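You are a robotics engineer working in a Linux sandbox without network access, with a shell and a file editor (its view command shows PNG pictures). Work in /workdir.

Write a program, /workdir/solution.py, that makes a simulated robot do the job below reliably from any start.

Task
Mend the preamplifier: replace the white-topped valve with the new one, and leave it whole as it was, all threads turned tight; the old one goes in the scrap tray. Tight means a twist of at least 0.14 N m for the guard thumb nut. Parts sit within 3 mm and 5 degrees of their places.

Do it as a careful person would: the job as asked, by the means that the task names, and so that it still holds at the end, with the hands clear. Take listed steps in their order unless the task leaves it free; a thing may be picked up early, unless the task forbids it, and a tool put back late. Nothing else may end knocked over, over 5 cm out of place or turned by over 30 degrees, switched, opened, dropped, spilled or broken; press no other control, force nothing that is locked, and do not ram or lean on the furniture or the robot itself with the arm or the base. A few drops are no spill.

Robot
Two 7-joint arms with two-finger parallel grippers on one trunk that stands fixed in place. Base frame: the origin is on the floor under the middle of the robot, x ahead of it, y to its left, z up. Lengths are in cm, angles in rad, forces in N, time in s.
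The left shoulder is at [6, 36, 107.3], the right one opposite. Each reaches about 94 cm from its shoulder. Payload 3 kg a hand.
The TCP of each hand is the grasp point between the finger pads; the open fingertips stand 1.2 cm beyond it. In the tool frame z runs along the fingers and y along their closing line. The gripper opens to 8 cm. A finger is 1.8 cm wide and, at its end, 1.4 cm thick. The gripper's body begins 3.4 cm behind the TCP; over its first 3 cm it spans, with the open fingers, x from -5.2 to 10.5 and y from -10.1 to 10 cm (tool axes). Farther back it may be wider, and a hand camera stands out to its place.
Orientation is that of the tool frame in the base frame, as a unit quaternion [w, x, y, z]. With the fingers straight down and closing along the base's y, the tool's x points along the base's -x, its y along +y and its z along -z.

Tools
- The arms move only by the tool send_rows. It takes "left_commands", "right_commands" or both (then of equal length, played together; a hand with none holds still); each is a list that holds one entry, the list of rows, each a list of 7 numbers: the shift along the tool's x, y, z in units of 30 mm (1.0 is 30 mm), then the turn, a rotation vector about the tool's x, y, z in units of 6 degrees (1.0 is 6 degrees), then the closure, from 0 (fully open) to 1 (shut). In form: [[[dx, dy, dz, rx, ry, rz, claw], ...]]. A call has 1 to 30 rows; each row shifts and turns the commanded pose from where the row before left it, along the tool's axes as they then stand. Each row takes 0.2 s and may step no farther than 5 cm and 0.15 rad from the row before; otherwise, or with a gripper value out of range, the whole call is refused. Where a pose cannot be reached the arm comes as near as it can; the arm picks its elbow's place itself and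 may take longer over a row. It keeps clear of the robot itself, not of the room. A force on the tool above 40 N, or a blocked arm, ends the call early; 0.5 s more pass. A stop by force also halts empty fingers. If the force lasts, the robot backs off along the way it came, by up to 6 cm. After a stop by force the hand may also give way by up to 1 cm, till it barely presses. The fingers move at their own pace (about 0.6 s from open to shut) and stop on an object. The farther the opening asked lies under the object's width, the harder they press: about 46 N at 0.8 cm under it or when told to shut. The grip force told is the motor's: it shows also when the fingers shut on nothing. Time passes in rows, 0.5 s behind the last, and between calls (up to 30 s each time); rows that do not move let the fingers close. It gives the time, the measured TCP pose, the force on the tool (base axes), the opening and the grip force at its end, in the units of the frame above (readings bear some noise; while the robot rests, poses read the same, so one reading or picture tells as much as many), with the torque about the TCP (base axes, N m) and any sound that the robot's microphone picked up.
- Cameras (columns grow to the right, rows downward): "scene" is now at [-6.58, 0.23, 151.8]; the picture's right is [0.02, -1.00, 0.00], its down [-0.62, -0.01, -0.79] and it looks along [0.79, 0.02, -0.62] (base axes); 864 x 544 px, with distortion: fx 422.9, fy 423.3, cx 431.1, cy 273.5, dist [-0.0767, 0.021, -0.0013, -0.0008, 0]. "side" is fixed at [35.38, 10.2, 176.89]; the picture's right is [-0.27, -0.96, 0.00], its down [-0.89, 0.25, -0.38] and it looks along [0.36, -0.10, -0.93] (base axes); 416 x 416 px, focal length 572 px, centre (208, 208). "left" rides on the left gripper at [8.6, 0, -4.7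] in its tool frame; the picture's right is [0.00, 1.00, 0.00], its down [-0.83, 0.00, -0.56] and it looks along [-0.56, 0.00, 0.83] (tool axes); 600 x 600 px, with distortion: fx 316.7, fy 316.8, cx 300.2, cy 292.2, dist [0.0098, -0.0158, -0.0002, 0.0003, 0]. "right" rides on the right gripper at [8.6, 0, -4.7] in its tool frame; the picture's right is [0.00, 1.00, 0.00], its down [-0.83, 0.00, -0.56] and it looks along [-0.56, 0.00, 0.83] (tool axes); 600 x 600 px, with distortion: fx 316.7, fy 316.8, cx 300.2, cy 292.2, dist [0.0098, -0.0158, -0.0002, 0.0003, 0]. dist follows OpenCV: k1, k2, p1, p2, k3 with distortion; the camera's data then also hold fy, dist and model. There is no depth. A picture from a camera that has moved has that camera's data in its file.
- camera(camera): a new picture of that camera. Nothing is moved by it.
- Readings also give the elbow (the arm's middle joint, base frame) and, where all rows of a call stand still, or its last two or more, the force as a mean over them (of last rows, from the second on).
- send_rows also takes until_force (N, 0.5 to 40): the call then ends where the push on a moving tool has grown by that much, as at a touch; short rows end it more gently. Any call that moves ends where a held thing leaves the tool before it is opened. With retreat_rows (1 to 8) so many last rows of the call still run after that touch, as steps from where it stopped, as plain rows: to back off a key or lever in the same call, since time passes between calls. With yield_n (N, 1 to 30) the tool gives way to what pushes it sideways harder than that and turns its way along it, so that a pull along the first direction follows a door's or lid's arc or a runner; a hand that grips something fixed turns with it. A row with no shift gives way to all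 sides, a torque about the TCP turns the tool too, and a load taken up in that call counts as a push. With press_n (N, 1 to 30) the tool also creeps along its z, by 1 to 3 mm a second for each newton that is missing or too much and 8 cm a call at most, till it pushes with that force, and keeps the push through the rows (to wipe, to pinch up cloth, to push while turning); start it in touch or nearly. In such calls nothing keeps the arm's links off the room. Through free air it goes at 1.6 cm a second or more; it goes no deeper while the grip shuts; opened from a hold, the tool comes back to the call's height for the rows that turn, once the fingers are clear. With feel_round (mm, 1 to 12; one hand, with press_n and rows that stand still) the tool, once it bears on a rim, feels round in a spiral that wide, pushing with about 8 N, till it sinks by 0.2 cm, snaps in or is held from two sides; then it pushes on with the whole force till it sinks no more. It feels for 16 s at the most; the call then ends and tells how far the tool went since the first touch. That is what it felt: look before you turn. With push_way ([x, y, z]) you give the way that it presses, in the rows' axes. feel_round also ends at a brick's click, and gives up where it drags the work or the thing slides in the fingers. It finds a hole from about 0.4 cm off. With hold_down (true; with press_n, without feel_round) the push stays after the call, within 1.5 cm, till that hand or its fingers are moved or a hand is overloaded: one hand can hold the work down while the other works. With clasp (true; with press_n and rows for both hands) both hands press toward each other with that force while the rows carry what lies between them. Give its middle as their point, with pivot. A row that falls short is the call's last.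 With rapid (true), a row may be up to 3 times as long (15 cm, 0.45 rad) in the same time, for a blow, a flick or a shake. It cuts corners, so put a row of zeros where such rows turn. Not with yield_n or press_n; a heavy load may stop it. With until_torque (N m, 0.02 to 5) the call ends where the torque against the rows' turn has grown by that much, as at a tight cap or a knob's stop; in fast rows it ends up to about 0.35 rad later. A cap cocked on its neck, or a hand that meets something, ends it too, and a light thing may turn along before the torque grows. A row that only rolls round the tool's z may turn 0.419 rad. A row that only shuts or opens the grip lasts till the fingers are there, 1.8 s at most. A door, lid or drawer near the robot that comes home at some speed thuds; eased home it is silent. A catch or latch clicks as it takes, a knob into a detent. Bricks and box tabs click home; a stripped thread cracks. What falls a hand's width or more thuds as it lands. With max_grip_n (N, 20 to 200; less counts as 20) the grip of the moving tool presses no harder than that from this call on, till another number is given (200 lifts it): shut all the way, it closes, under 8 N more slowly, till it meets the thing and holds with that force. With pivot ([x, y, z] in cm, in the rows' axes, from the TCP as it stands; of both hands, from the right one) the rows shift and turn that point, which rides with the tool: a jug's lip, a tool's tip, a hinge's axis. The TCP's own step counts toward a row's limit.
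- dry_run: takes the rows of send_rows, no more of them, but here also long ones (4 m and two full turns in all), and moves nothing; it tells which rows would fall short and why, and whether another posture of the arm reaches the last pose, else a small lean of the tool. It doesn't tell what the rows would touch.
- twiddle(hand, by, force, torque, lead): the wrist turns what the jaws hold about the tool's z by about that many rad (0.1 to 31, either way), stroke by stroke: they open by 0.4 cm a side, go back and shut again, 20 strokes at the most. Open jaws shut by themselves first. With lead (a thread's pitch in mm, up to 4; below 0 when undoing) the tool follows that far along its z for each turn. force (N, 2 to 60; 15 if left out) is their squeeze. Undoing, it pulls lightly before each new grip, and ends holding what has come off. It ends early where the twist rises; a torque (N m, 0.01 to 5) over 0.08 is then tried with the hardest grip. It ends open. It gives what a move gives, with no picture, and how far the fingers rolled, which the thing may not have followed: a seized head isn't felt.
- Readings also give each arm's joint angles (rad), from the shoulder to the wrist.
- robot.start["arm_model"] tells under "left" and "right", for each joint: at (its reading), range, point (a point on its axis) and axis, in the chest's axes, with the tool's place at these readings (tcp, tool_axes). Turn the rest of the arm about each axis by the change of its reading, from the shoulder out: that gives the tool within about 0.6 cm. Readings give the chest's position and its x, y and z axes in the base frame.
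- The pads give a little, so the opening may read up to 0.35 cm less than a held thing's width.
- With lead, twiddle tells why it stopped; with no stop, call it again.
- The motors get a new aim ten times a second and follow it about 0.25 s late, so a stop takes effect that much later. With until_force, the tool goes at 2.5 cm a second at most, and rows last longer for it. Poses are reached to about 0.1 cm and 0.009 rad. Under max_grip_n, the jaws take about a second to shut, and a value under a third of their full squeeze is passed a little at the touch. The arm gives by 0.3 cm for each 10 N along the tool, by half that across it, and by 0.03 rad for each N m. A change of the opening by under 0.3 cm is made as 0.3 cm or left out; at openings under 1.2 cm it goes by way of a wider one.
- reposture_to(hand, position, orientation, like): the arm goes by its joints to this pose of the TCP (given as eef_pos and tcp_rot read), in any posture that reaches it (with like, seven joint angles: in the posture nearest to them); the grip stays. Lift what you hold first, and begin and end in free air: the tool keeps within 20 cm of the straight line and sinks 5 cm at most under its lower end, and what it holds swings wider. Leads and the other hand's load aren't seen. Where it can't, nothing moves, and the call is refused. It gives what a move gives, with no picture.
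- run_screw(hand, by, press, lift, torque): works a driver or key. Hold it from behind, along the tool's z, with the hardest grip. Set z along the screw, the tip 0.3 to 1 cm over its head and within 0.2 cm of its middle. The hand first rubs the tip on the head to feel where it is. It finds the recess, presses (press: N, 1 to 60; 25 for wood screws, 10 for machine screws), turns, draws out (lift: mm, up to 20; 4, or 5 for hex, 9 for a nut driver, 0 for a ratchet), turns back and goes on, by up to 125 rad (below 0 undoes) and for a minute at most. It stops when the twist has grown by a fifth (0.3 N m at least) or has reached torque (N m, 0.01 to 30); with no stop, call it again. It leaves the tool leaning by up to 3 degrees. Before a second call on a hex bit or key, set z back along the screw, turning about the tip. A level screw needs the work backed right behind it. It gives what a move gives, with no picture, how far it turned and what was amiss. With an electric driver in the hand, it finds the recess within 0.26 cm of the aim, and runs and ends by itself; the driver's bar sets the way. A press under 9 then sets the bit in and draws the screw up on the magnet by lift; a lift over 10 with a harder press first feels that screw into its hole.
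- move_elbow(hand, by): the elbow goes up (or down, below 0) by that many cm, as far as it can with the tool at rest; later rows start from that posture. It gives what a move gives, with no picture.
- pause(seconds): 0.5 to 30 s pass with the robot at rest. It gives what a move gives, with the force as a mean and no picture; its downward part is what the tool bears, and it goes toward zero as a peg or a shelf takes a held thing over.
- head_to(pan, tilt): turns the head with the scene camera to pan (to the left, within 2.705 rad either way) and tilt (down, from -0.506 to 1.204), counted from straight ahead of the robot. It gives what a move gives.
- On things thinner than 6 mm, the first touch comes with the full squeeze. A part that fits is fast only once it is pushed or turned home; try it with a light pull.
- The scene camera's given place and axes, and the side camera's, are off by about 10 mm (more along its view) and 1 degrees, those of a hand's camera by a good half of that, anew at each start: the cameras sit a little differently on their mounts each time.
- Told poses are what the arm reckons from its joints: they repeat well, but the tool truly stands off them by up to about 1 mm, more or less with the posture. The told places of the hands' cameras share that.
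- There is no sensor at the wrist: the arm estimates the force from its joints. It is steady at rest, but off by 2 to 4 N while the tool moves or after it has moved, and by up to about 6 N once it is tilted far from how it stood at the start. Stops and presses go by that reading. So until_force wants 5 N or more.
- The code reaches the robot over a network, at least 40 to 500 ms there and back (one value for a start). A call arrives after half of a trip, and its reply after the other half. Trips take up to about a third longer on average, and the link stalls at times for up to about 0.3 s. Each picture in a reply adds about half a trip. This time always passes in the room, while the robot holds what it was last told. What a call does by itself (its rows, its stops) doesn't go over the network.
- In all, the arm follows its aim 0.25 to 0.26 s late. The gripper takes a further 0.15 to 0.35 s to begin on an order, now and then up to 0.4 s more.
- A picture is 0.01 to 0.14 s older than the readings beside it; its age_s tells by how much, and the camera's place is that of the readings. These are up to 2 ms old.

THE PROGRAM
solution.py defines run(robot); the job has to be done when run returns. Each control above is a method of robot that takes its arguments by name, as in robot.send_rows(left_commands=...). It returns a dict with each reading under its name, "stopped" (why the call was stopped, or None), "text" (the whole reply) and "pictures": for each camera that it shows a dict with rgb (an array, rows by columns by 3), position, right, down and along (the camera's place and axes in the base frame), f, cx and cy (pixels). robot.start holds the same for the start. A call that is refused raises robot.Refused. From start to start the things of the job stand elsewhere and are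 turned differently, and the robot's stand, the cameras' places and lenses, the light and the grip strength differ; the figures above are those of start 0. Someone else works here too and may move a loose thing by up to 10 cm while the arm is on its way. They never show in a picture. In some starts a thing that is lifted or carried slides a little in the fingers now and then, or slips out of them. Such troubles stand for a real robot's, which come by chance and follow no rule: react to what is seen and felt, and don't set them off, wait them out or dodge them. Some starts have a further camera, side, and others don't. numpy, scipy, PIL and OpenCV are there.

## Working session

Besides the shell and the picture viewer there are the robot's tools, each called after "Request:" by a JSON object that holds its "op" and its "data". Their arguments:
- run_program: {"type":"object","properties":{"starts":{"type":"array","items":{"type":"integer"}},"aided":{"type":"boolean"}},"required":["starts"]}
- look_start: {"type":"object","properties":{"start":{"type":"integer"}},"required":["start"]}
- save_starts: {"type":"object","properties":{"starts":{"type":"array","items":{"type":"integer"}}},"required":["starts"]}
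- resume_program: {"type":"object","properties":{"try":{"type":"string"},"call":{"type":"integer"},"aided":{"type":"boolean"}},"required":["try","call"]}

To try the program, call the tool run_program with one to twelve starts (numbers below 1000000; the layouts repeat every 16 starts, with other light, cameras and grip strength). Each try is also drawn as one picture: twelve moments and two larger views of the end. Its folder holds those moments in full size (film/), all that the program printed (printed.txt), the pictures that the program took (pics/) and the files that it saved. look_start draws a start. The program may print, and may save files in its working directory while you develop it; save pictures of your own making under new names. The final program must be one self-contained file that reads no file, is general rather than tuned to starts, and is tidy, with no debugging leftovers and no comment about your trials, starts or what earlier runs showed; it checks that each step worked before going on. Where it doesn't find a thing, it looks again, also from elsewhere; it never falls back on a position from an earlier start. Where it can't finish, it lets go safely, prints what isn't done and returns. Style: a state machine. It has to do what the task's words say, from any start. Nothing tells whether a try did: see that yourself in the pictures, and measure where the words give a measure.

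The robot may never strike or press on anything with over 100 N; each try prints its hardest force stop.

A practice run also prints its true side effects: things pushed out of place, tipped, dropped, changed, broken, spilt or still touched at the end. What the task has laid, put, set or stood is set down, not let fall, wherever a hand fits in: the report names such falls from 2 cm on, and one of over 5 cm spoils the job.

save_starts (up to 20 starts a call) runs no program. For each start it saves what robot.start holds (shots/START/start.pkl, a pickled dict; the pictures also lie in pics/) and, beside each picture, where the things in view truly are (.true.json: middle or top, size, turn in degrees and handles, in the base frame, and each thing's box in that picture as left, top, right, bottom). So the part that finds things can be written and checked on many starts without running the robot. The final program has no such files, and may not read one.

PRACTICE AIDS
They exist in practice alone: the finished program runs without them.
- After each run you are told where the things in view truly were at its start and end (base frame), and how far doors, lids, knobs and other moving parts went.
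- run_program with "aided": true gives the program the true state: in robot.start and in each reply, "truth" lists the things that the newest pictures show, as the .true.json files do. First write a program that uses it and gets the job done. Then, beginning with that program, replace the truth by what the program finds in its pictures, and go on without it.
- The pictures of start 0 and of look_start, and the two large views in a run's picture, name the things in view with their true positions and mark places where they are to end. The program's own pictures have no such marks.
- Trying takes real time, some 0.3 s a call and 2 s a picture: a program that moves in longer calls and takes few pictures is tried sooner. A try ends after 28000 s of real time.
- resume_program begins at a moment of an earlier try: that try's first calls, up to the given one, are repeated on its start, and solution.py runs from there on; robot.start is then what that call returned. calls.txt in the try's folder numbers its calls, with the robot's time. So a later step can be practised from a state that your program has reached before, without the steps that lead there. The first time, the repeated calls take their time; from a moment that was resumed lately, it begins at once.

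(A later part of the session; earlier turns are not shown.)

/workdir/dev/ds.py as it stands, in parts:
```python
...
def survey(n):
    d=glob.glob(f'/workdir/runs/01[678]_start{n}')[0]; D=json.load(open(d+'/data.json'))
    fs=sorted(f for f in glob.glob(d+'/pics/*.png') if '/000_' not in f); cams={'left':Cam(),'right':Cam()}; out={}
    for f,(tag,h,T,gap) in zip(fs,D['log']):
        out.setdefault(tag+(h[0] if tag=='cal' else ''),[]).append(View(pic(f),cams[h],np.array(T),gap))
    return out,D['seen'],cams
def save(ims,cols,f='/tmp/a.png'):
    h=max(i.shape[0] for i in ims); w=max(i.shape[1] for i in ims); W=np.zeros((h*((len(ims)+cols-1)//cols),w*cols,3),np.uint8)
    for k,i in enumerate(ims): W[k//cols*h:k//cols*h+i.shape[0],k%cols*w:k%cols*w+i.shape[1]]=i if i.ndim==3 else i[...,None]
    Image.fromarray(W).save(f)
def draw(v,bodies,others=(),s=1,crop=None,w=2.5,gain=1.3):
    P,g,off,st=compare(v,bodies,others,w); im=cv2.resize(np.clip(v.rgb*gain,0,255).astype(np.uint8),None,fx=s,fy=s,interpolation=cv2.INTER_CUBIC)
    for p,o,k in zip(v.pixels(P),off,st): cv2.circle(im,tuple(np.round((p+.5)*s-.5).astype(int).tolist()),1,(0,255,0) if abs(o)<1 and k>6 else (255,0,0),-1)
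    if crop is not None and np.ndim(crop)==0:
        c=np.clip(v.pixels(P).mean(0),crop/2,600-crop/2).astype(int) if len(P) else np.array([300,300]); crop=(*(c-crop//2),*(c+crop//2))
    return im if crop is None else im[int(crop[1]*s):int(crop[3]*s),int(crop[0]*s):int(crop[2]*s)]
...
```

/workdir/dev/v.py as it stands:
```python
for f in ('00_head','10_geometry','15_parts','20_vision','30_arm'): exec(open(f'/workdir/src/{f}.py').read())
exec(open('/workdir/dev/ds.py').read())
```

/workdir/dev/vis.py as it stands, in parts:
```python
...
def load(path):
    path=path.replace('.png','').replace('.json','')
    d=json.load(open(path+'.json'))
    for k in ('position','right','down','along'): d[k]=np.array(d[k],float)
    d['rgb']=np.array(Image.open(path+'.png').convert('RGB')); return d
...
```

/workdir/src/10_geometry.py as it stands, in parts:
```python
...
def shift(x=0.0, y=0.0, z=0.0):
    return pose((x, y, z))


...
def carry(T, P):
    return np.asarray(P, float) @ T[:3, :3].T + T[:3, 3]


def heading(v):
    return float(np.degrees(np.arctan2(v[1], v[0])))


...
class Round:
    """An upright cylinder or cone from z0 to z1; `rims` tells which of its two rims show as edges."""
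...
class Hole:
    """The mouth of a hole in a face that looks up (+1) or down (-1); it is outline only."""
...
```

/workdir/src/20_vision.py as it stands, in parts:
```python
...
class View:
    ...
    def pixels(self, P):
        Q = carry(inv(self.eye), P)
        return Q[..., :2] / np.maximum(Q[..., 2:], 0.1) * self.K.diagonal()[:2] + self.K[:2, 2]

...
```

View /workdir/start0/pics/000_scene.png

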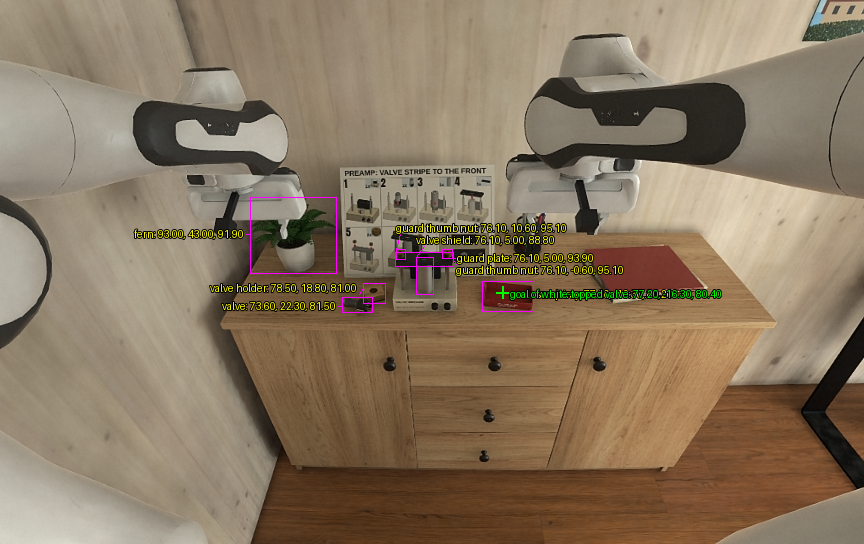

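```bash
cd /workdir; ls runs; ls runs/016_start16/pics; cat shots/0/pics/*scene.true.json | python -c "
import json,sys
d=json.load(sys.stdin)
for t in (d if isinstance(d,list) else d['things']): print(t)
"; cat dev/mont.py
```

```text
002_start0
003_start5
004_start5
005_start5
006_start5
007_start5
008_start5
009_start5
010_start5
011_start5
012_start5
013_start5
014_start5
015_start5
016_start22
016_start31
017_start16
017_start17
017_start18
017_start19
017_start20
017_start21
017_start23
018_start24
018_start25
018_start26
018_start27
018_start28
018_start29
018_start30
{'name': 'guard plate', 'centre': [76.1, 5.0, 93.9], 'size': [13.6, 4.4, 1.0], 'yaw': -90.0, 'tilt': 0, 'foot_top_z': [93.4, 94.4], 'box': [395, 252, 453, 266]}
{'name': 'valve', 'centre': [73.6, 22.3, 81.5], 'size': [3.2, 3.2, 8.2], 'yaw': 145.0, 'tilt': 93, 'foot_top_z': [79.5, 83.6], 'box': [342, 297, 372, 312]}
{'name': 'valve shield', 'centre': [76.1, 5.0, 88.8], 'size': [3.9, 3.8, 8.7], 'yaw': -90.0, 'tilt': 0, 'foot_top_z': [84.4, 93.1], 'box': [416, 257, 433, 294]}
{'name': 'guard thumb nut', 'centre': [76.1, 10.6, 95.1], 'size': [2.1, 2.0, 1.5], 'yaw': -90.0, 'tilt': 0, 'foot_top_z': [94.4, 95.9], 'box': [396, 249, 405, 259]}
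{'name': 'guard thumb nut', 'centre': [76.1, -0.6, 95.1], 'size': [2.1, 2.0, 1.5], 'yaw': -90.0, 'tilt': 0, 'foot_top_z': [94.4, 95.9], 'box': [442, 249, 452, 258]}
{'name': 'white-topped valve', 'centre': [76.1, 5.0, 88.7], 'size': [3.2, 3.2, 8.2], 'yaw': -90.0, 'tilt': 0, 'foot_top_z': [84.6, 92.8]}
{'name': 'scrap tray', 'top': [77.2, -16.3, 80.4], 'size': [11.4, 6.4], 'yaw': -98.0}
{'name': 'valve holder', 'centre': [78.5, 18.8, 81.0], 'size': [5.0, 5.0, 2.0], 'yaw': -71.0, 'tilt': 0, 'foot_top_z': [80.0, 82.0], 'box': [363, 283, 385, 303]}
{'name': 'scrap tray', 'centre': [77.2, -16.3, 81.2], 'size': [12.5, 7.5, 2.4], 'yaw': -98.0, 'tilt': 0, 'foot_top_z': [80.0, 82.4], 'box': [482, 281, 533, 311]}
{'name': 'fern', 'centre': [93.0, 43.0, 91.9], 'size': [23.5, 23.5, 23.8], 'yaw': -90.0, 'tilt': 0, 'foot_top_z': [80.0, 103.8], 'box': [250, 197, 336, 273]}
import sys
from PIL import Image, ImageDraw
# usage: mont.py out cols scale [crop l,t,r,b|-] files...
out,cols,sc,crop=sys.argv[1],int(sys.argv[2]),float(sys.argv[3]),sys.argv[4]
ims=[]
for f in sys.argv[5:]:
    im=Image.open(f).convert('RGB')
    if crop!='-': im=im.crop(tuple(map(int,crop.split(','))))
    im=im.resize((int(im.width*sc),int(im.height*sc)),Image.LANCZOS)
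    ImageDraw.Draw(im).text((2,2),'/'.join(f.split('/')[-3::2]),fill=(255,255,0))
    ims.append(im)
w=max(i.width for i in ims);h=max(i.height for i in ims)
W=Image.new('RGB',(w*cols,h*((len(ims)+cols-1)//cols)))
for k,i in enumerate(ims): W.paste(i,((k%cols)*w,(k//cols)*h))
W.save(out)ls: cannot access 'runs/016_start16/pics': No such file or directory
```

```bash
cd /workdir; ls runs/017_start16/pics | grep png | tr '\n' ' '; cat > /tmp/m1.py <<'E'
exec(open('/workdir/dev/v.py').read())
ims=[]
for n in (16,17,18,22,23,24):
    V,seen,cams=survey(n)
    for k in ('first','left','right'): ims.append(cv2.resize(V[k][0].rgb.astype(np.uint8),(400,400),interpolation=cv2.INTER_AREA))
save(ims[:12],3,'/tmp/a.png'); save(ims[12:],3,'/tmp/b.png')
E
python /tmp/m1.py
```

```text
000_left.png 000_right.png 000_scene.png 000_side.png 004_left.png 008_left.png 011_left.png 015_left.png 018_left.png 022_left.png 025_left.png 029_left.png 033_left.png 038_right.png 042_right.png 045_right.png 049_right.png 052_right.png 056_right.png 
```

View /tmp/a.png

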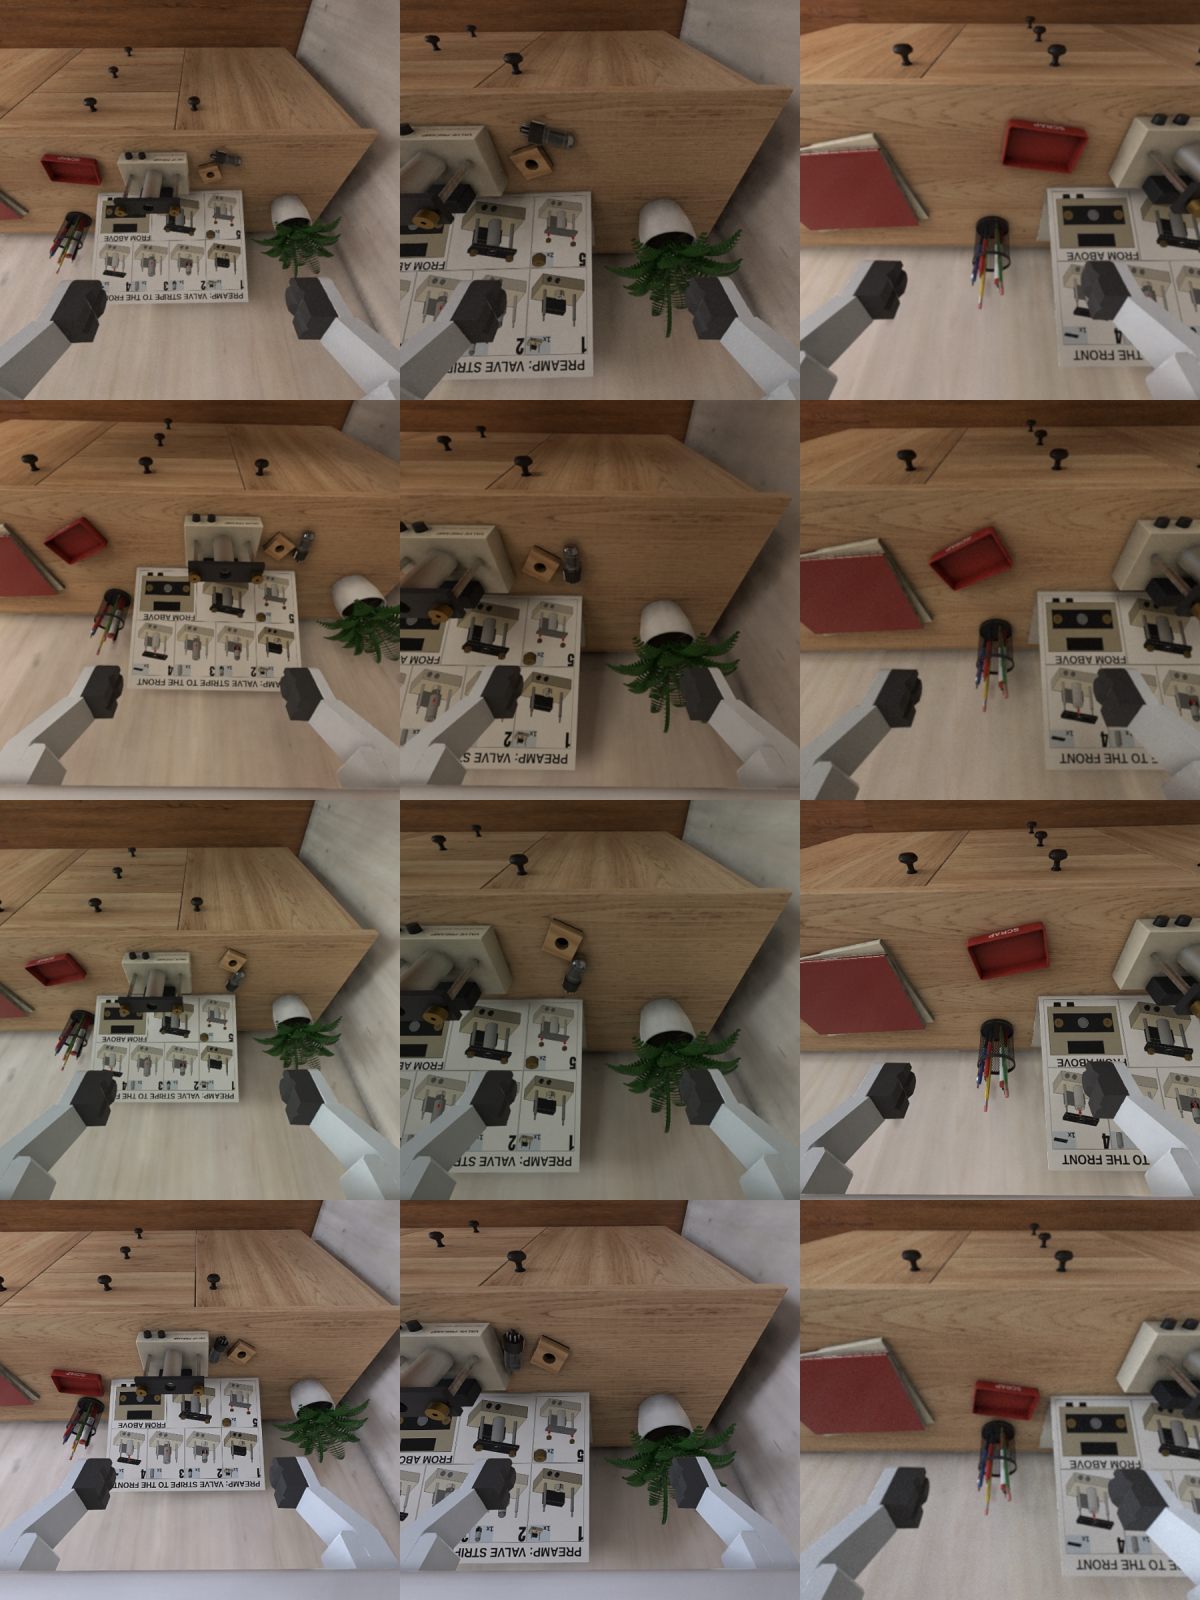

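```bash
cd /workdir; ls runs/015_start5/pics | grep png | tr '\n' ' '; python dev/mont.py /tmp/a.png 4 0.6 - $(ls runs/015_start5/pics/*.png | grep -v 000_ | grep -v scene | grep -v side | head -16)
```

```text
000_left.png 000_right.png 000_scene.png 000_side.png 003_left.png 005_left.png 007_left.png 010_left.png 014_left.png 015_scene.png 017_left.png 018_scene.png 020_left.png 022_left.png 025_left.png 027_left.png 030_left.png 032_left.png 035_left.png 037_left.png 041_left.png 043_left.png 045_left.png 051_left.png 052_right.png 053_scene.png 055_right.png 057_right.png 058_left.png 059_scene.png 063_right.png 064_left.png 068_right.png 071_right.png 074_right.png 
```

View /tmp/a.png

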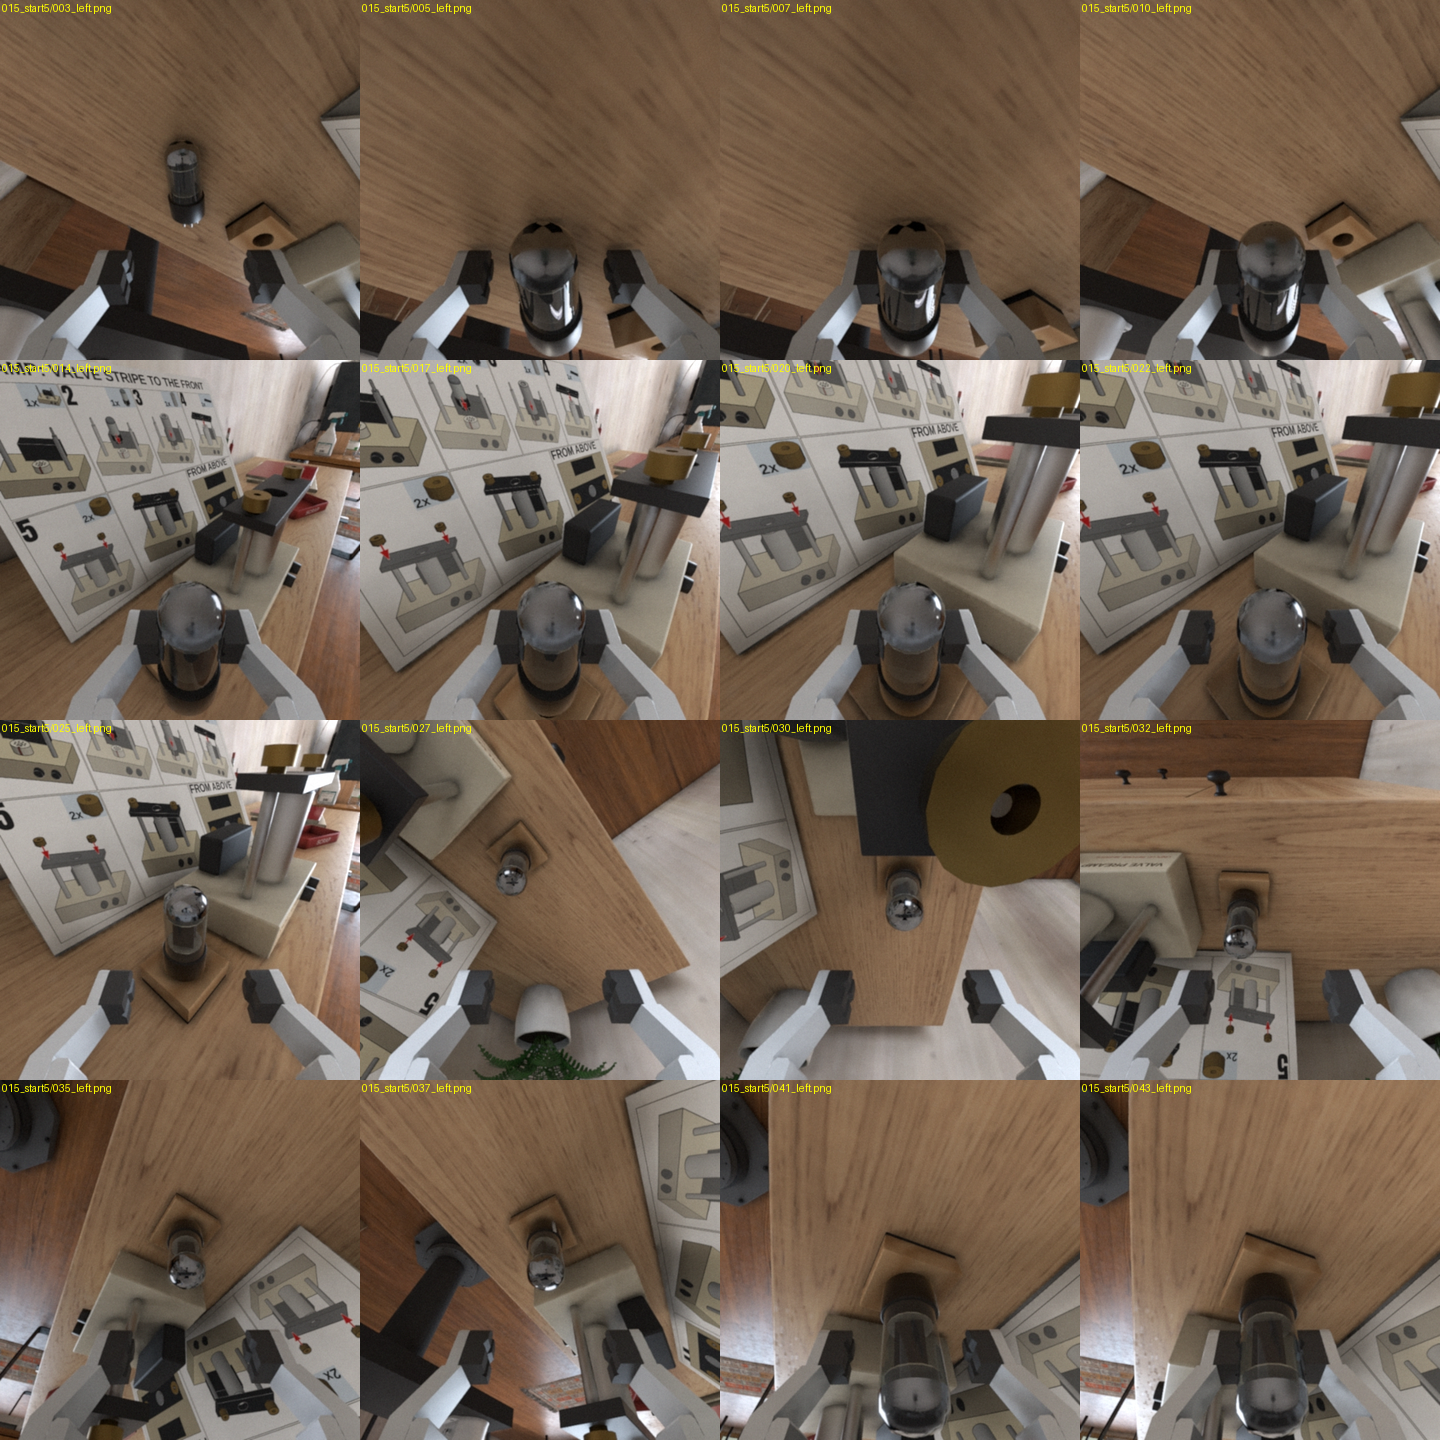

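```bash
cd /workdir; cat > /tmp/c1.py <<'E'
exec(open('/workdir/dev/v.py').read())
import pickle
cal=pickle.load(open('/tmp/cal.pkl','rb'))
def at(v,P):
    uv=v.pixels(np.array(P,float)).astype(np.float32).reshape(1,-1,2); im=cv2.GaussianBlur(v.rgb,(0,0),1.2)
    return np.median(cv2.remap(im,uv[...,0],uv[...,1],cv2.INTER_LINEAR)[0],0)
def f(c,w):
    q=np.log((c+2)/(w+2)); return f"{q.mean():5.2f}{q[0]-q[1]:6.2f}{q[2]-q[1]:6.2f}"
print('wood rgb | finger | plate | chassis | shield | nut | valve | holder | tray')
for n in range(16,32):
    V,seen,cams=survey(n)
    for h in cams: cams[h].fix=cal[n][0][h]
    T=cal[n][1]['l']; s=T[:3,3]
    for v in (V['first'][0],V['call'][0],V['calr'][0]):
        if n==24 and v is V['calr'][0]: continue
        w=at(v,[s+(-6.5,y,0) for y in np.linspace(-14,14,40)])
        out=[f"{w.round()}"]
        out.append(f(at(v,carry(v.hand,[(1,y,-2) for y in(-5.5,5.5,-5.3,5.3)])),w))
        out.append(f(at(v,[s+(x,y,14.4) for x in(-1,0) for y in(-3,3)]),w))
        out.append(f(at(v,[s+(-3,y,4.45) for y in(-4,-3,3,4)]),w))
        out.append(f(at(v,[s+(-1.9,0,z) for z in(6,7,8,9)]),w))
        out.append(f(at(v,[s+(x,y,15.9) for x in(-.65,.65) for y in(-5.6,5.6)]),w))
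        out.append(f(at(v,[seen['valve']['centre']]),w))
        out.append(f(at(v,[np.array(seen['valve holder']['centre'])+(x,y,1) for x,y in((1.8,0),(-1.8,0),(0,1.8),(0,-1.8))]),w))
        out.append(f(at(v,[seen['scrap tray']['centre']]),w))
        print(n,*out,sep=' |')
E
python /tmp/c1.py
```

```text
wood rgb | finger | plate | chassis | shield | nut | valve | holder | tray
16 |[116.  87.  61.] | 0.43 -0.25  0.33 |-0.94 -0.19  0.26 | 0.15 -0.17  0.17 |-0.10 -0.11  0.19 |-0.48  0.02 -0.25 |-0.68 -0.20  0.23 |-0.12  0.03 -0.05 |-0.78  0.83  0.12
16 |[117.  87.  61.] | 0.36 -0.25  0.33 |-0.64 -0.20  0.26 | 0.13 -0.17  0.17 |-0.13 -0.11  0.18 |-0.20 -0.07  0.02 |-1.06 -0.14  0.21 |-0.13  0.04 -0.06 |-0.80  0.86  0.15
16 |[105.  78.  54.] | 0.15 -0.23  0.31 |-0.88 -0.19  0.28 | 0.14 -0.17  0.18 |-0.11 -0.12  0.18 |-0.41  0.02 -0.22 |-1.02 -0.14  0.24 |-0.11  0.03 -0.06 |-0.78  0.86  0.15
17 |[120.  87.  58.] | 0.35 -0.25  0.32 |-1.05 -0.17  0.25 | 0.12 -0.18  0.17 |-0.18 -0.10  0.14 |-0.42  0.00 -0.25 |-0.54 -0.20  0.25 |-0.13  0.04 -0.09 |-0.79  0.78  0.11
17 |[114.  83.  55.] | 0.31 -0.25  0.31 |-0.70 -0.20  0.25 | 0.11 -0.17  0.16 |-0.29 -0.11  0.17 |-0.29 -0.07 -0.00 |-0.54 -0.22  0.23 |-0.12  0.03 -0.09 |-0.78  0.76  0.14
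17 |[116.  86.  58.] | 0.09 -0.24  0.29 |-0.92 -0.19  0.25 | 0.12 -0.17  0.17 |-0.18 -0.12  0.14 |-0.36 -0.01 -0.18 |-0.58 -0.20  0.26 |-0.12  0.05 -0.08 |-0.84  0.81  0.18
18 |[119.  96.  68.] | 0.40 -0.25  0.32 |-0.95 -0.19  0.26 | 0.11 -0.17  0.16 |-0.18 -0.11  0.16 |-0.44 -0.01 -0.23 |-0.53 -0.22  0.27 |-0.02  0.04 -0.07 |-0.83  0.80  0.15
18 |[109.  88.  62.] | 0.34 -0.25  0.32 |-0.69 -0.20  0.26 | 0.13 -0.18  0.16 |-0.21 -0.11  0.16 |-0.27 -0.06 -0.00 |-0.56 -0.21  0.27 |-0.04  0.04 -0.08 |-0.86  0.80  0.16
18 |[102.  79.  56.] | 0.12 -0.23  0.28 |-0.84 -0.19  0.28 | 0.15 -0.18  0.17 |-0.18 -0.10  0.15 |-0.31 -0.00 -0.18 |-0.63 -0.22  0.28 |-0.05  0.05 -0.07 |-0.76  0.79  0.19
19 |[114.  86.  60.] | 0.54 -0.26  0.32 |-0.95 -0.18  0.26 | 0.14 -0.17  0.17 |-0.17 -0.11  0.16 |-0.50  0.02 -0.33 |-0.57 -0.21  0.27 |-0.12  0.03 -0.06 |-0.84  0.80  0.14
19 |[120.  90.  63.] | 0.53 -0.27  0.33 |-0.65 -0.21  0.26 | 0.13 -0.18  0.16 |-0.20 -0.12  0.18 |-0.27 -0.06 -0.01 |-3.80 -0.28  0.35 |-0.11  0.03 -0.07 |-0.86  0.78  0.17
19 |[120.  95.  71.] | 0.19 -0.23  0.28 |-0.90 -0.21  0.27 | 0.13 -0.17  0.16 |-0.17 -0.12  0.16 |-0.41  0.01 -0.23 |-0.65 -0.21  0.28 |-0.14  0.03 -0.07 |-0.80  0.76  0.18
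20 |[138. 101.  69.] | 0.51 -0.25  0.33 |-0.96 -0.18  0.27 | 0.15 -0.18  0.17 |-0.13 -0.09  0.17 |-0.50  0.00 -0.21 |-0.66 -0.22  0.26 |-0.23  0.03 -0.07 |-0.90  0.82  0.16
20 |[150. 111.  77.] | 0.54 -0.27  0.33 |-0.57 -0.19  0.25 | 0.15 -0.17  0.16 |-0.12 -0.11  0.17 |-0.19 -0.07  0.03 |-0.60 -0.21  0.30 |-0.22  0.04 -0.08 |-0.86  0.78  0.14
20 |[143. 103.  71.] | 0.06 -0.21  0.29 |-0.89 -0.18  0.27 | 0.13 -0.17  0.17 |-0.16 -0.10  0.16 |-0.39 -0.03 -0.16 |-0.63 -0.22  0.27 |-0.27  0.05 -0.08 |-0.87  0.80  0.16
21 |[129.  97.  66.] | 0.56 -0.26  0.34 |-0.96 -0.20  0.25 | 0.13 -0.17  0.16 |-0.14 -0.12  0.16 |-0.52  0.03 -0.28 |-0.94 -0.16  0.24 |-0.12  0.04 -0.07 |-0.81  0.79  0.12
21 |[125.  93.  63.] | 0.51 -0.28  0.34 |-0.70 -0.20  0.25 | 0.12 -0.18  0.15 |-0.17 -0.14  0.17 |-0.28 -0.07 -0.01 |-0.96 -0.18  0.23 |-0.11  0.03 -0.08 |-0.86  0.83  0.13
21 |[127. 101.  73.] |-0.74 -0.22  0.30 |-0.97 -0.21  0.25 | 0.12 -0.17  0.16 |-0.14 -0.14  0.16 |-0.47  0.00 -0.27 |-1.02 -0.16  0.24 |-0.15  0.04 -0.07 |-0.88  0.82  0.17
22 |[124.  99.  77.] | 0.45 -0.25  0.31 |-0.96 -0.19  0.27 | 0.15 -0.18  0.15 |-0.14 -0.10  0.14 |-0.41  0.01 -0.24 |-1.21 -0.16  0.22 |-0.12  0.04 -0.07 |-0.82  0.87  0.16
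22 |[108.  85.  66.] | 0.44 -0.26  0.33 |-0.67 -0.20  0.27 | 0.14 -0.18  0.16 |-0.18 -0.11  0.16 |-0.29 -0.04 -0.04 |-1.30 -0.16  0.22 |-0.15  0.05 -0.08 |-0.93  0.93  0.17
22 |[129. 103.  78.] |-0.51 -0.22  0.27 |-0.86 -0.20  0.25 | 0.14 -0.17  0.15 |-0.17 -0.09  0.14 |-0.36  0.01 -0.19 |-1.23 -0.15  0.22 |-0.10  0.05 -0.08 |-1.06 -0.17  0.25
23 |[121.  92.  65.] | 0.33 -0.23  0.32 |-1.07 -0.19  0.26 | 0.14 -0.17  0.17 |-0.13 -0.11  0.15 |-0.54  0.03 -0.31 |-0.60 -0.20  0.24 |-0.03  0.03 -0.04 |-0.88  0.83  0.14
23 |[127.  96.  68.] | 0.38 -0.27  0.32 |-0.75 -0.21  0.26 | 0.12 -0.19  0.16 |-0.15 -0.13  0.18 |-0.36 -0.07 -0.00 |-0.69 -0.24  0.26 |-0.01  0.02 -0.05 |-1.03  0.87  0.16
23 |[137. 104.  75.] |-3.95 -0.27  0.33 |-0.92 -0.20  0.26 | 0.14 -0.18  0.16 |-0.10 -0.13  0.16 |-0.48 -0.00 -0.18 |-0.79 -0.22  0.22 |-0.07  0.02 -0.06 |-0.54 -0.19  0.27
24 |[124. 100.  71.] | 0.42 -0.25  0.32 |-0.99 -0.19  0.27 | 0.11 -0.17  0.16 |-0.20 -0.11  0.16 |-0.50  0.01 -0.25 |-0.94 -0.17  0.23 |-0.15  0.04 -0.07 |-0.78  0.86  0.14
24 |[109.  88.  62.] | 0.37 -0.25  0.33 |-0.71 -0.20  0.26 | 0.13 -0.18  0.17 |-0.25 -0.11  0.17 |-0.32 -0.06 -0.00 |-0.96 -0.17  0.25 |-0.17  0.05 -0.08 |-0.75  0.85  0.16
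25 |[120.  92.  65.] | 0.14 -0.30  0.37 |-0.98 -0.19  0.27 | 0.14 -0.17  0.16 |-0.08 -0.13  0.18 |-0.46  0.03 -0.29 |-0.76 -0.19  0.26 |-0.15  0.04 -0.08 |-0.89  0.88  0.15
25 |[108.  82.  58.] | 0.13 -0.29  0.37 |-0.68 -0.20  0.27 | 0.16 -0.18  0.17 |-0.11 -0.11  0.18 |-0.29 -0.04 -0.06 |-3.72 -0.26  0.34 |-0.17  0.04 -0.08 |-0.96  0.92  0.12
25 |[118.  91.  65.] | 0.17 -0.24  0.30 |-0.88 -0.20  0.26 | 0.13 -0.17  0.16 |-0.14 -0.12  0.16 |-0.42 -0.00 -0.20 |-0.48 -0.24  0.28 |-0.17  0.05 -0.09 |-0.91  0.89  0.14
26 |[133. 101.  69.] | 0.51 -0.26  0.33 |-1.03 -0.18  0.26 | 0.13 -0.18  0.16 |-0.12 -0.10  0.16 |-0.47 -0.00 -0.23 |-0.47 -0.22  0.26 |-0.14  0.04 -0.07 |-0.93  0.89  0.13
26 |[142. 108.  74.] | 0.46 -0.26  0.32 |-0.70 -0.20  0.25 | 0.13 -0.18  0.16 |-0.16 -0.11  0.17 |-0.33 -0.04 -0.04 |-0.63 -0.20  0.27 |-0.16  0.04 -0.08 |-0.93  0.83  0.12
26 |[119.  94.  65.] | 0.21 -0.23  0.30 |-0.92 -0.21  0.25 | 0.17 -0.18  0.16 |-0.11 -0.12  0.16 |-0.43  0.00 -0.27 |-0.74 -0.22  0.27 |-0.18  0.04 -0.08 | 0.32 -0.21  0.28
27 |[136. 109.  77.] | 0.35 -0.24  0.31 |-1.05 -0.17  0.25 | 0.13 -0.17  0.17 |-0.10 -0.13  0.16 |-0.55  0.04 -0.36 |-0.74 -0.21  0.24 |-0.23  0.05 -0.09 |-0.80  0.80  0.19
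27 |[139. 112.  79.] | 0.37 -0.24  0.31 |-0.70 -0.20  0.24 | 0.13 -0.18  0.15 |-0.15 -0.12  0.17 |-0.32 -0.06 -0.01 |-0.66 -0.22  0.25 |-0.23  0.05 -0.09 |-0.76  0.75  0.15
27 |[104.  86.  62.] | 0.07 -0.21  0.27 |-1.04 -0.20  0.27 | 0.14 -0.18  0.17 |-0.13 -0.13  0.16 |-0.49  0.01 -0.28 |-0.76 -0.23  0.26 |-0.24  0.06 -0.09 |-0.88  0.79  0.15
28 |[122. 101.  75.] | 0.52 -0.26  0.33 |-0.96 -0.21  0.27 | 0.12 -0.18  0.16 |-0.17 -0.11  0.16 |-0.48  0.01 -0.22 |-0.48 -0.25  0.27 |-0.18  0.04 -0.06 |-0.82  0.82  0.15
28 |[120.  99.  75.] | 0.48 -0.26  0.32 |-0.61 -0.20  0.26 | 0.14 -0.17  0.15 |-0.17 -0.11  0.16 |-0.25 -0.06  0.00 |-0.61 -0.23  0.28 |-0.19  0.05 -0.09 |-0.78  0.84  0.16
28 |[119.  92.  68.] | 0.12 -0.23  0.30 |-0.88 -0.21  0.27 | 0.11 -0.18  0.16 |-0.19 -0.12  0.14 |-0.37 -0.01 -0.17 |-0.43 -0.23  0.28 |-0.17  0.04 -0.08 |-0.86  0.87  0.16
29 |[137. 105.  75.] | 0.37 -0.25  0.32 |-1.00 -0.18  0.26 | 0.11 -0.17  0.16 |-0.20 -0.10  0.12 |-0.53  0.02 -0.29 |-0.95 -0.17  0.22 |-0.17  0.04 -0.07 |-0.82  0.79  0.16
29 |[120.  92.  65.] | 0.35 -0.25  0.32 |-0.65 -0.19  0.25 | 0.12 -0.17  0.16 |-0.25 -0.09  0.15 |-0.32 -0.06  0.03 |-3.83 -0.26  0.34 |-0.18  0.06 -0.08 |-0.83  0.77  0.15
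29 |[125.  96.  68.] | 0.07 -0.23  0.27 |-0.92 -0.20  0.26 | 0.15 -0.18  0.15 |-0.18 -0.12  0.13 |-0.45 -0.00 -0.22 |-1.07 -0.17  0.21 |-0.16  0.04 -0.09 |-0.85  0.78  0.14
30 |[122.  94.  65.] | 0.53 -0.27  0.33 |-0.98 -0.19  0.27 | 0.12 -0.17  0.16 |-0.11 -0.15  0.17 |-0.48  0.02 -0.30 |-0.49 -0.23  0.27 |-0.11  0.04 -0.08 |-0.77  0.78  0.14
30 |[125.  96.  67.] | 0.49 -0.26  0.33 |-0.70 -0.20  0.25 | 0.11 -0.17  0.16 |-0.18 -0.11  0.17 |-0.34 -0.03 -0.06 |-3.86 -0.26  0.35 |-0.12  0.05 -0.08 |-0.78  0.81  0.14
30 |[112.  85.  60.] | 0.25 -0.23  0.29 |-0.80 -0.19  0.25 | 0.13 -0.17  0.14 |-0.11 -0.11  0.14 |-0.35  0.00 -0.24 |-0.26 -0.22  0.28 | 0.04  0.05 -0.09 |-0.94  0.88  0.12
31 |[137. 107.  75.] | 0.22 -0.23  0.28 |-0.94 -0.19  0.26 | 0.13 -0.17  0.17 |-0.15 -0.11  0.16 |-0.43 -0.02 -0.22 |-0.63 -0.21  0.26 |-0.08  0.04 -0.07 |-0.77  0.81  0.15
31 |[123.  96.  67.] | 0.08 -0.22  0.28 |-0.68 -0.19  0.26 | 0.14 -0.17  0.17 |-0.18 -0.11  0.16 |-0.25 -0.06 -0.01 |-0.67 -0.19  0.26 |-0.09  0.05 -0.08 |-0.77  0.83  0.14
31 |[134. 103.  72.] | 0.11 -0.23  0.29 |-0.87 -0.21  0.25 | 0.13 -0.18  0.15 |-0.12 -0.13  0.14 |-0.53  0.01 -0.26 |-0.65 -0.19  0.26 |-0.03  0.04 -0.07 |-0.84  0.82  0.12
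```

```bash
cd /workdir; ls runs/004_start5/pics runs/003_start5/pics runs/005_start5/pics | grep png | tr '\n' ' '; python dev/mont.py /tmp/a.png 5 0.5 - $(ls runs/003_start5/pics/*.png runs/004_start5/pics/*.png runs/005_start5/pics/*.png| grep -v 000_ | grep -v scene | grep -v side | head -25)
```

```text
000_left.png 000_right.png 000_scene.png 000_side.png 003_left.png 006_left.png 008_left.png 011_left.png 014_left.png 017_left.png 020_left.png 023_left.png 024_left.png 028_left.png 030_left.png 032_left.png 036_left.png 039_left.png 041_left.png 047_left.png 050_left.png 053_left.png 055_left.png 057_left.png 061_left.png 064_left.png 066_left.png 068_left.png 070_left.png 072_left.png 074_left.png 076_left.png 081_left.png 084_left.png 086_left.png 088_left.png 090_left.png 092_left.png 094_left.png 096_left.png 098_left.png 104_left.png 107_left.png 109_left.png 111_left.png 113_left.png 115_left.png 117_left.png 
```

View /tmp/a.png

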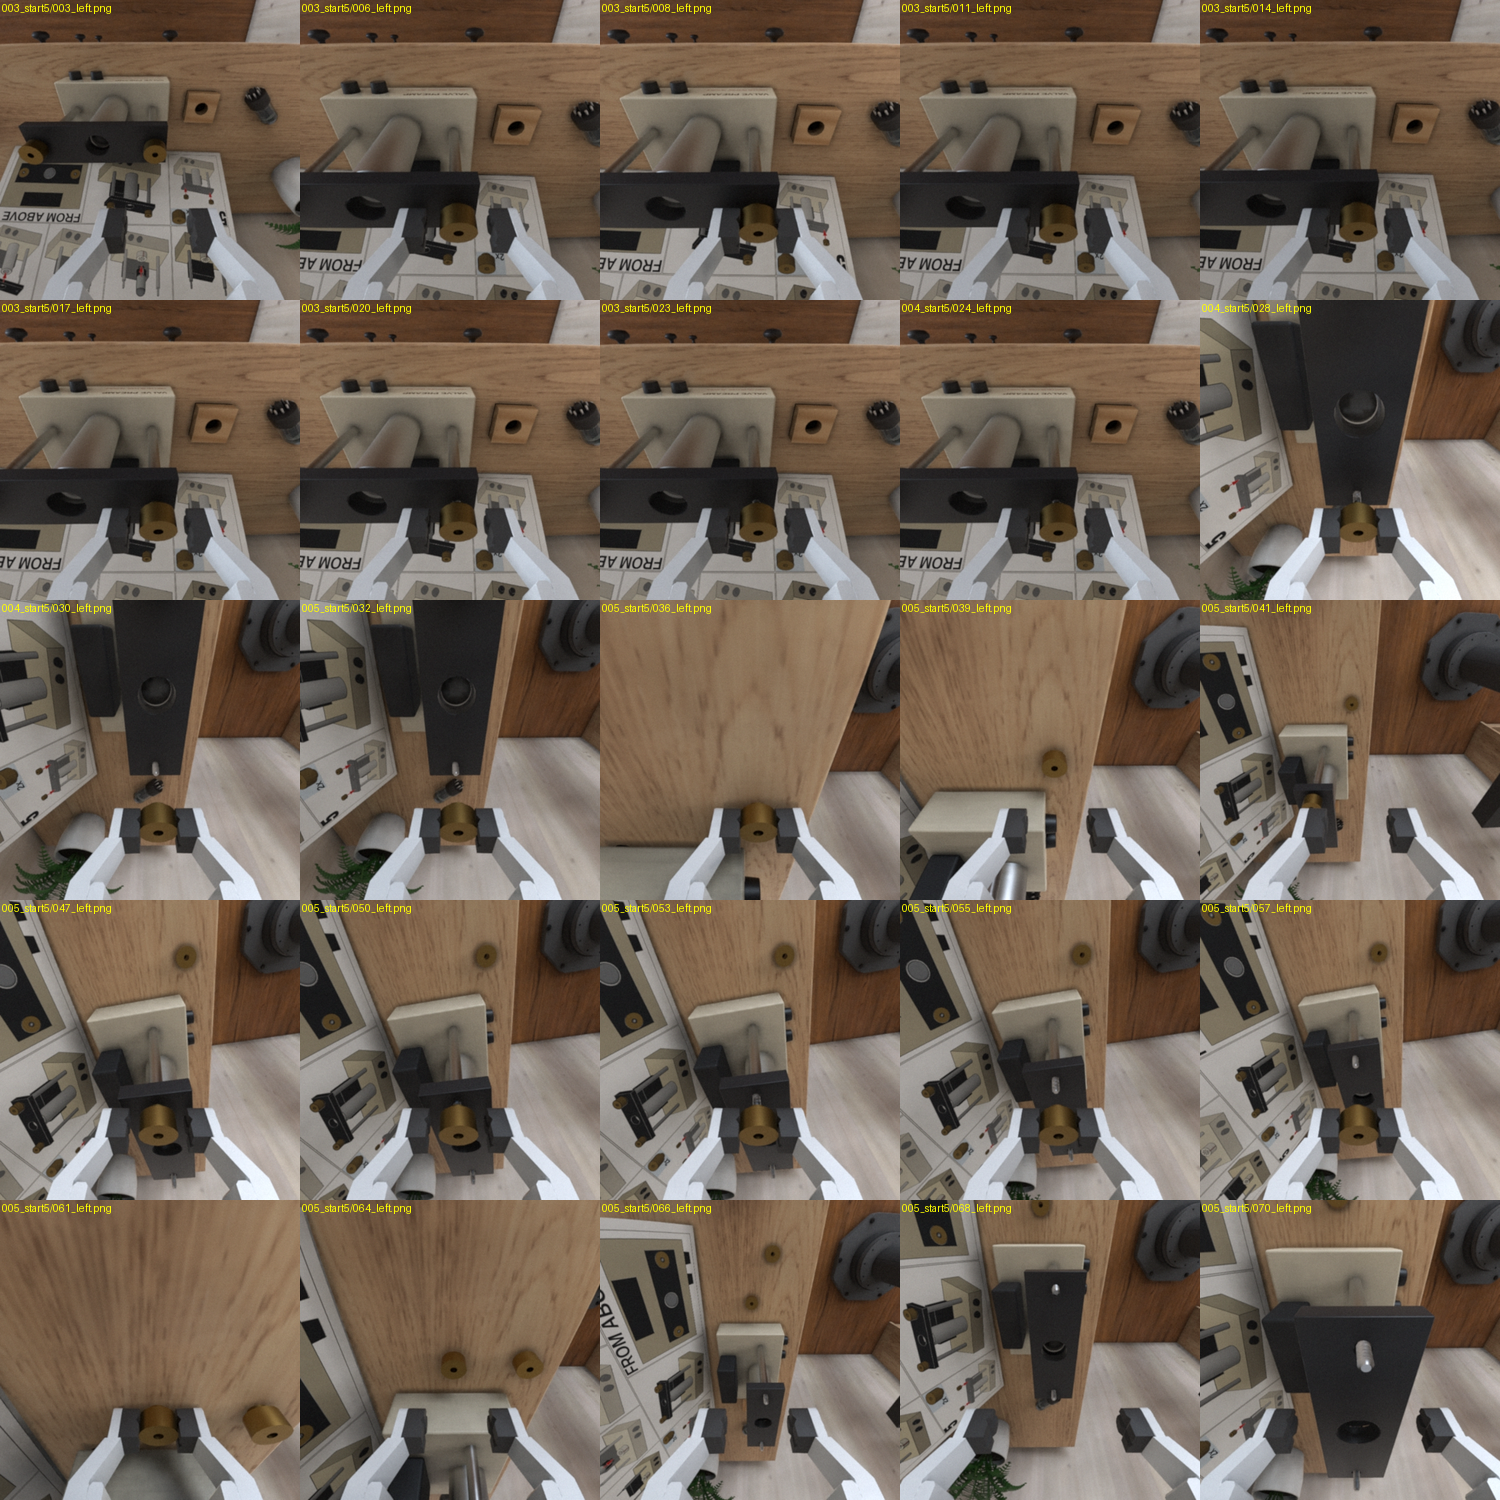

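```bash
cd /workdir
cat > /tmp/g3.py <<'E'
exec(open('/workdir/dev/v.py').read())
import time,pickle
p=dict(cx0=-3.82,cx1=7.19,cy=7.95,ch=4.45,tx0=4.17,tx1=6.88,ty=3.94,th=8.41,pr=.5,plx=2.18,ply=6.8,plh=1.19,plb=13.42,plt=14.4,nr=1.05,nb=14.79,nt=15.91,nh=.25,shr=1.92,cb=0.)
def amp(p,T): return [([Box((p['cx0'],-p['cy'],p['cb']),(p['cx1'],p['cy'],p['ch'])),Box((p['tx0'],-p['ty'],p['ch']),(p['tx1'],p['ty'],p['th'])),Box((-p['plx'],-p['ply'],p['plb']),(p['plx'],p['ply'],p['plt'])),Hole(p['plh'],p['plt']),Round(p['shr'],p['ch'],13.1,rims=(1,0)),Box((-4.9,-6.4,1.6),(-3.8,-1.7,3.1),True)]+[s for y in(-5.6,5.6) for s in(Round(p['pr'],p['ch'],13.4,y=y,rims=(0,0)),Round(p['nr'],p['nb'],p['nt'],y=y),Hole(p['nh'],p['nt'],y=y))],T)]
for n in range(16,32):
    V,seen,cams=survey(n); T0=shift(*seen['valve shield']['centre'][:2],80); out=[]
    for h,name,more in(('l','left',V['first']+V['left'][:1]),('r','right',V['right'][:1])):
        vs=V['cal'+h]+more; t=time.time()
        M,sup=fit(vs,amp(p,T0),T0,(2,2,2,0,0,3),widths=(20,16,12,9,6,4,3,3,2,2,2,2),camera=cams[name]); T=M@T0
        out.append(f"{h} sup {sup:.2f} err {T[:3,3]-T0[:3,3]} yaw {heading(T[:3,0]):.2f} t={time.time()-t:.1f}")
    print(n,*out)
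V,seen,cams=survey(24); T0=shift(*seen['valve shield']['centre'][:2],80)
save([draw(v,amp(p,T0)) for v in V['calr']],2)
E
python /tmp/g3.py
```

```text
16 l sup 0.70 err [-0.04 -0.1  -0.1 ] yaw 0.02 t=0.4 r sup 0.60 err [-0.1  -0.01 -0.02] yaw -0.11 t=0.2
17 l sup 0.66 err [-0.04 -0.06 -0.1 ] yaw 0.03 t=0.4 r sup 0.61 err [-0.04  0.02 -0.2 ] yaw -0.14 t=0.3
18 l sup 0.71 err [ 0.03  0.01 -0.1 ] yaw 0.07 t=0.4 r sup 0.74 err [-0.   -0.07 -0.08] yaw -0.07 t=0.3
19 l sup 0.59 err [ 0.04 -0.14 -0.05] yaw -0.06 t=0.4 r sup 0.77 err [-0.02 -0.07 -0.03] yaw -0.14 t=0.2
20 l sup 0.69 err [-0.02 -0.07 -0.08] yaw 0.20 t=0.4 r sup 0.67 err [-0.07 -0.09 -0.08] yaw -0.02 t=0.3
21 l sup 0.71 err [-0.01 -0.09 -0.08] yaw -0.05 t=0.4 r sup 0.75 err [ 0.04  0.04 -0.08] yaw -0.02 t=0.3
22 l sup 0.76 err [ 0.03 -0.11 -0.07] yaw 0.06 t=0.4 r sup 0.69 err [-0.04 -0.12 -0.01] yaw -0.26 t=0.3
23 l sup 0.73 err [-0.03 -0.18  0.1 ] yaw 0.03 t=0.4 r sup 0.66 err [-0.07 -0.09  0.02] yaw -0.36 t=0.3
24 l sup 0.75 err [-0.04  0.   -0.02] yaw 0.12 t=0.4 r sup 0.69 err [-0.06 -0.08 -0.13] yaw 0.20 t=0.3
25 l sup 0.71 err [-0.08 -0.02 -0.18] yaw 0.02 t=0.4 r sup 0.70 err [-0.07  0.06 -0.15] yaw -0.08 t=0.3
26 l sup 0.77 err [-0.08 -0.01 -0.19] yaw 0.13 t=0.4 r sup 0.74 err [-0.08 -0.04 -0.09] yaw -0.11 t=0.3
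27 l sup 0.73 err [-0.11 -0.04 -0.04] yaw 0.01 t=0.4 r sup 0.67 err [-0.1   0.01 -0.12] yaw -0.10 t=0.3
28 l sup 0.73 err [-0.05  0.04 -0.09] yaw 0.12 t=0.4 r sup 0.74 err [-0.07  0.14 -0.18] yaw -0.14 t=0.3
29 l sup 0.71 err [-0.03  0.17 -0.04] yaw 0.24 t=0.4 r sup 0.69 err [ 0.06  0.17 -0.19] yaw -0.14 t=0.3
30 l sup 0.71 err [-0.    0.03 -0.08] yaw 0.10 t=0.4 r sup 0.67 err [ 0.02  0.   -0.04] yaw -0.24 t=0.3
31 l sup 0.73 err [-0.04  0.05 -0.11] yaw 0.04 t=0.4 r sup 0.73 err [ 0.09  0.12 -0.04] yaw -0.07 t=0.3
```

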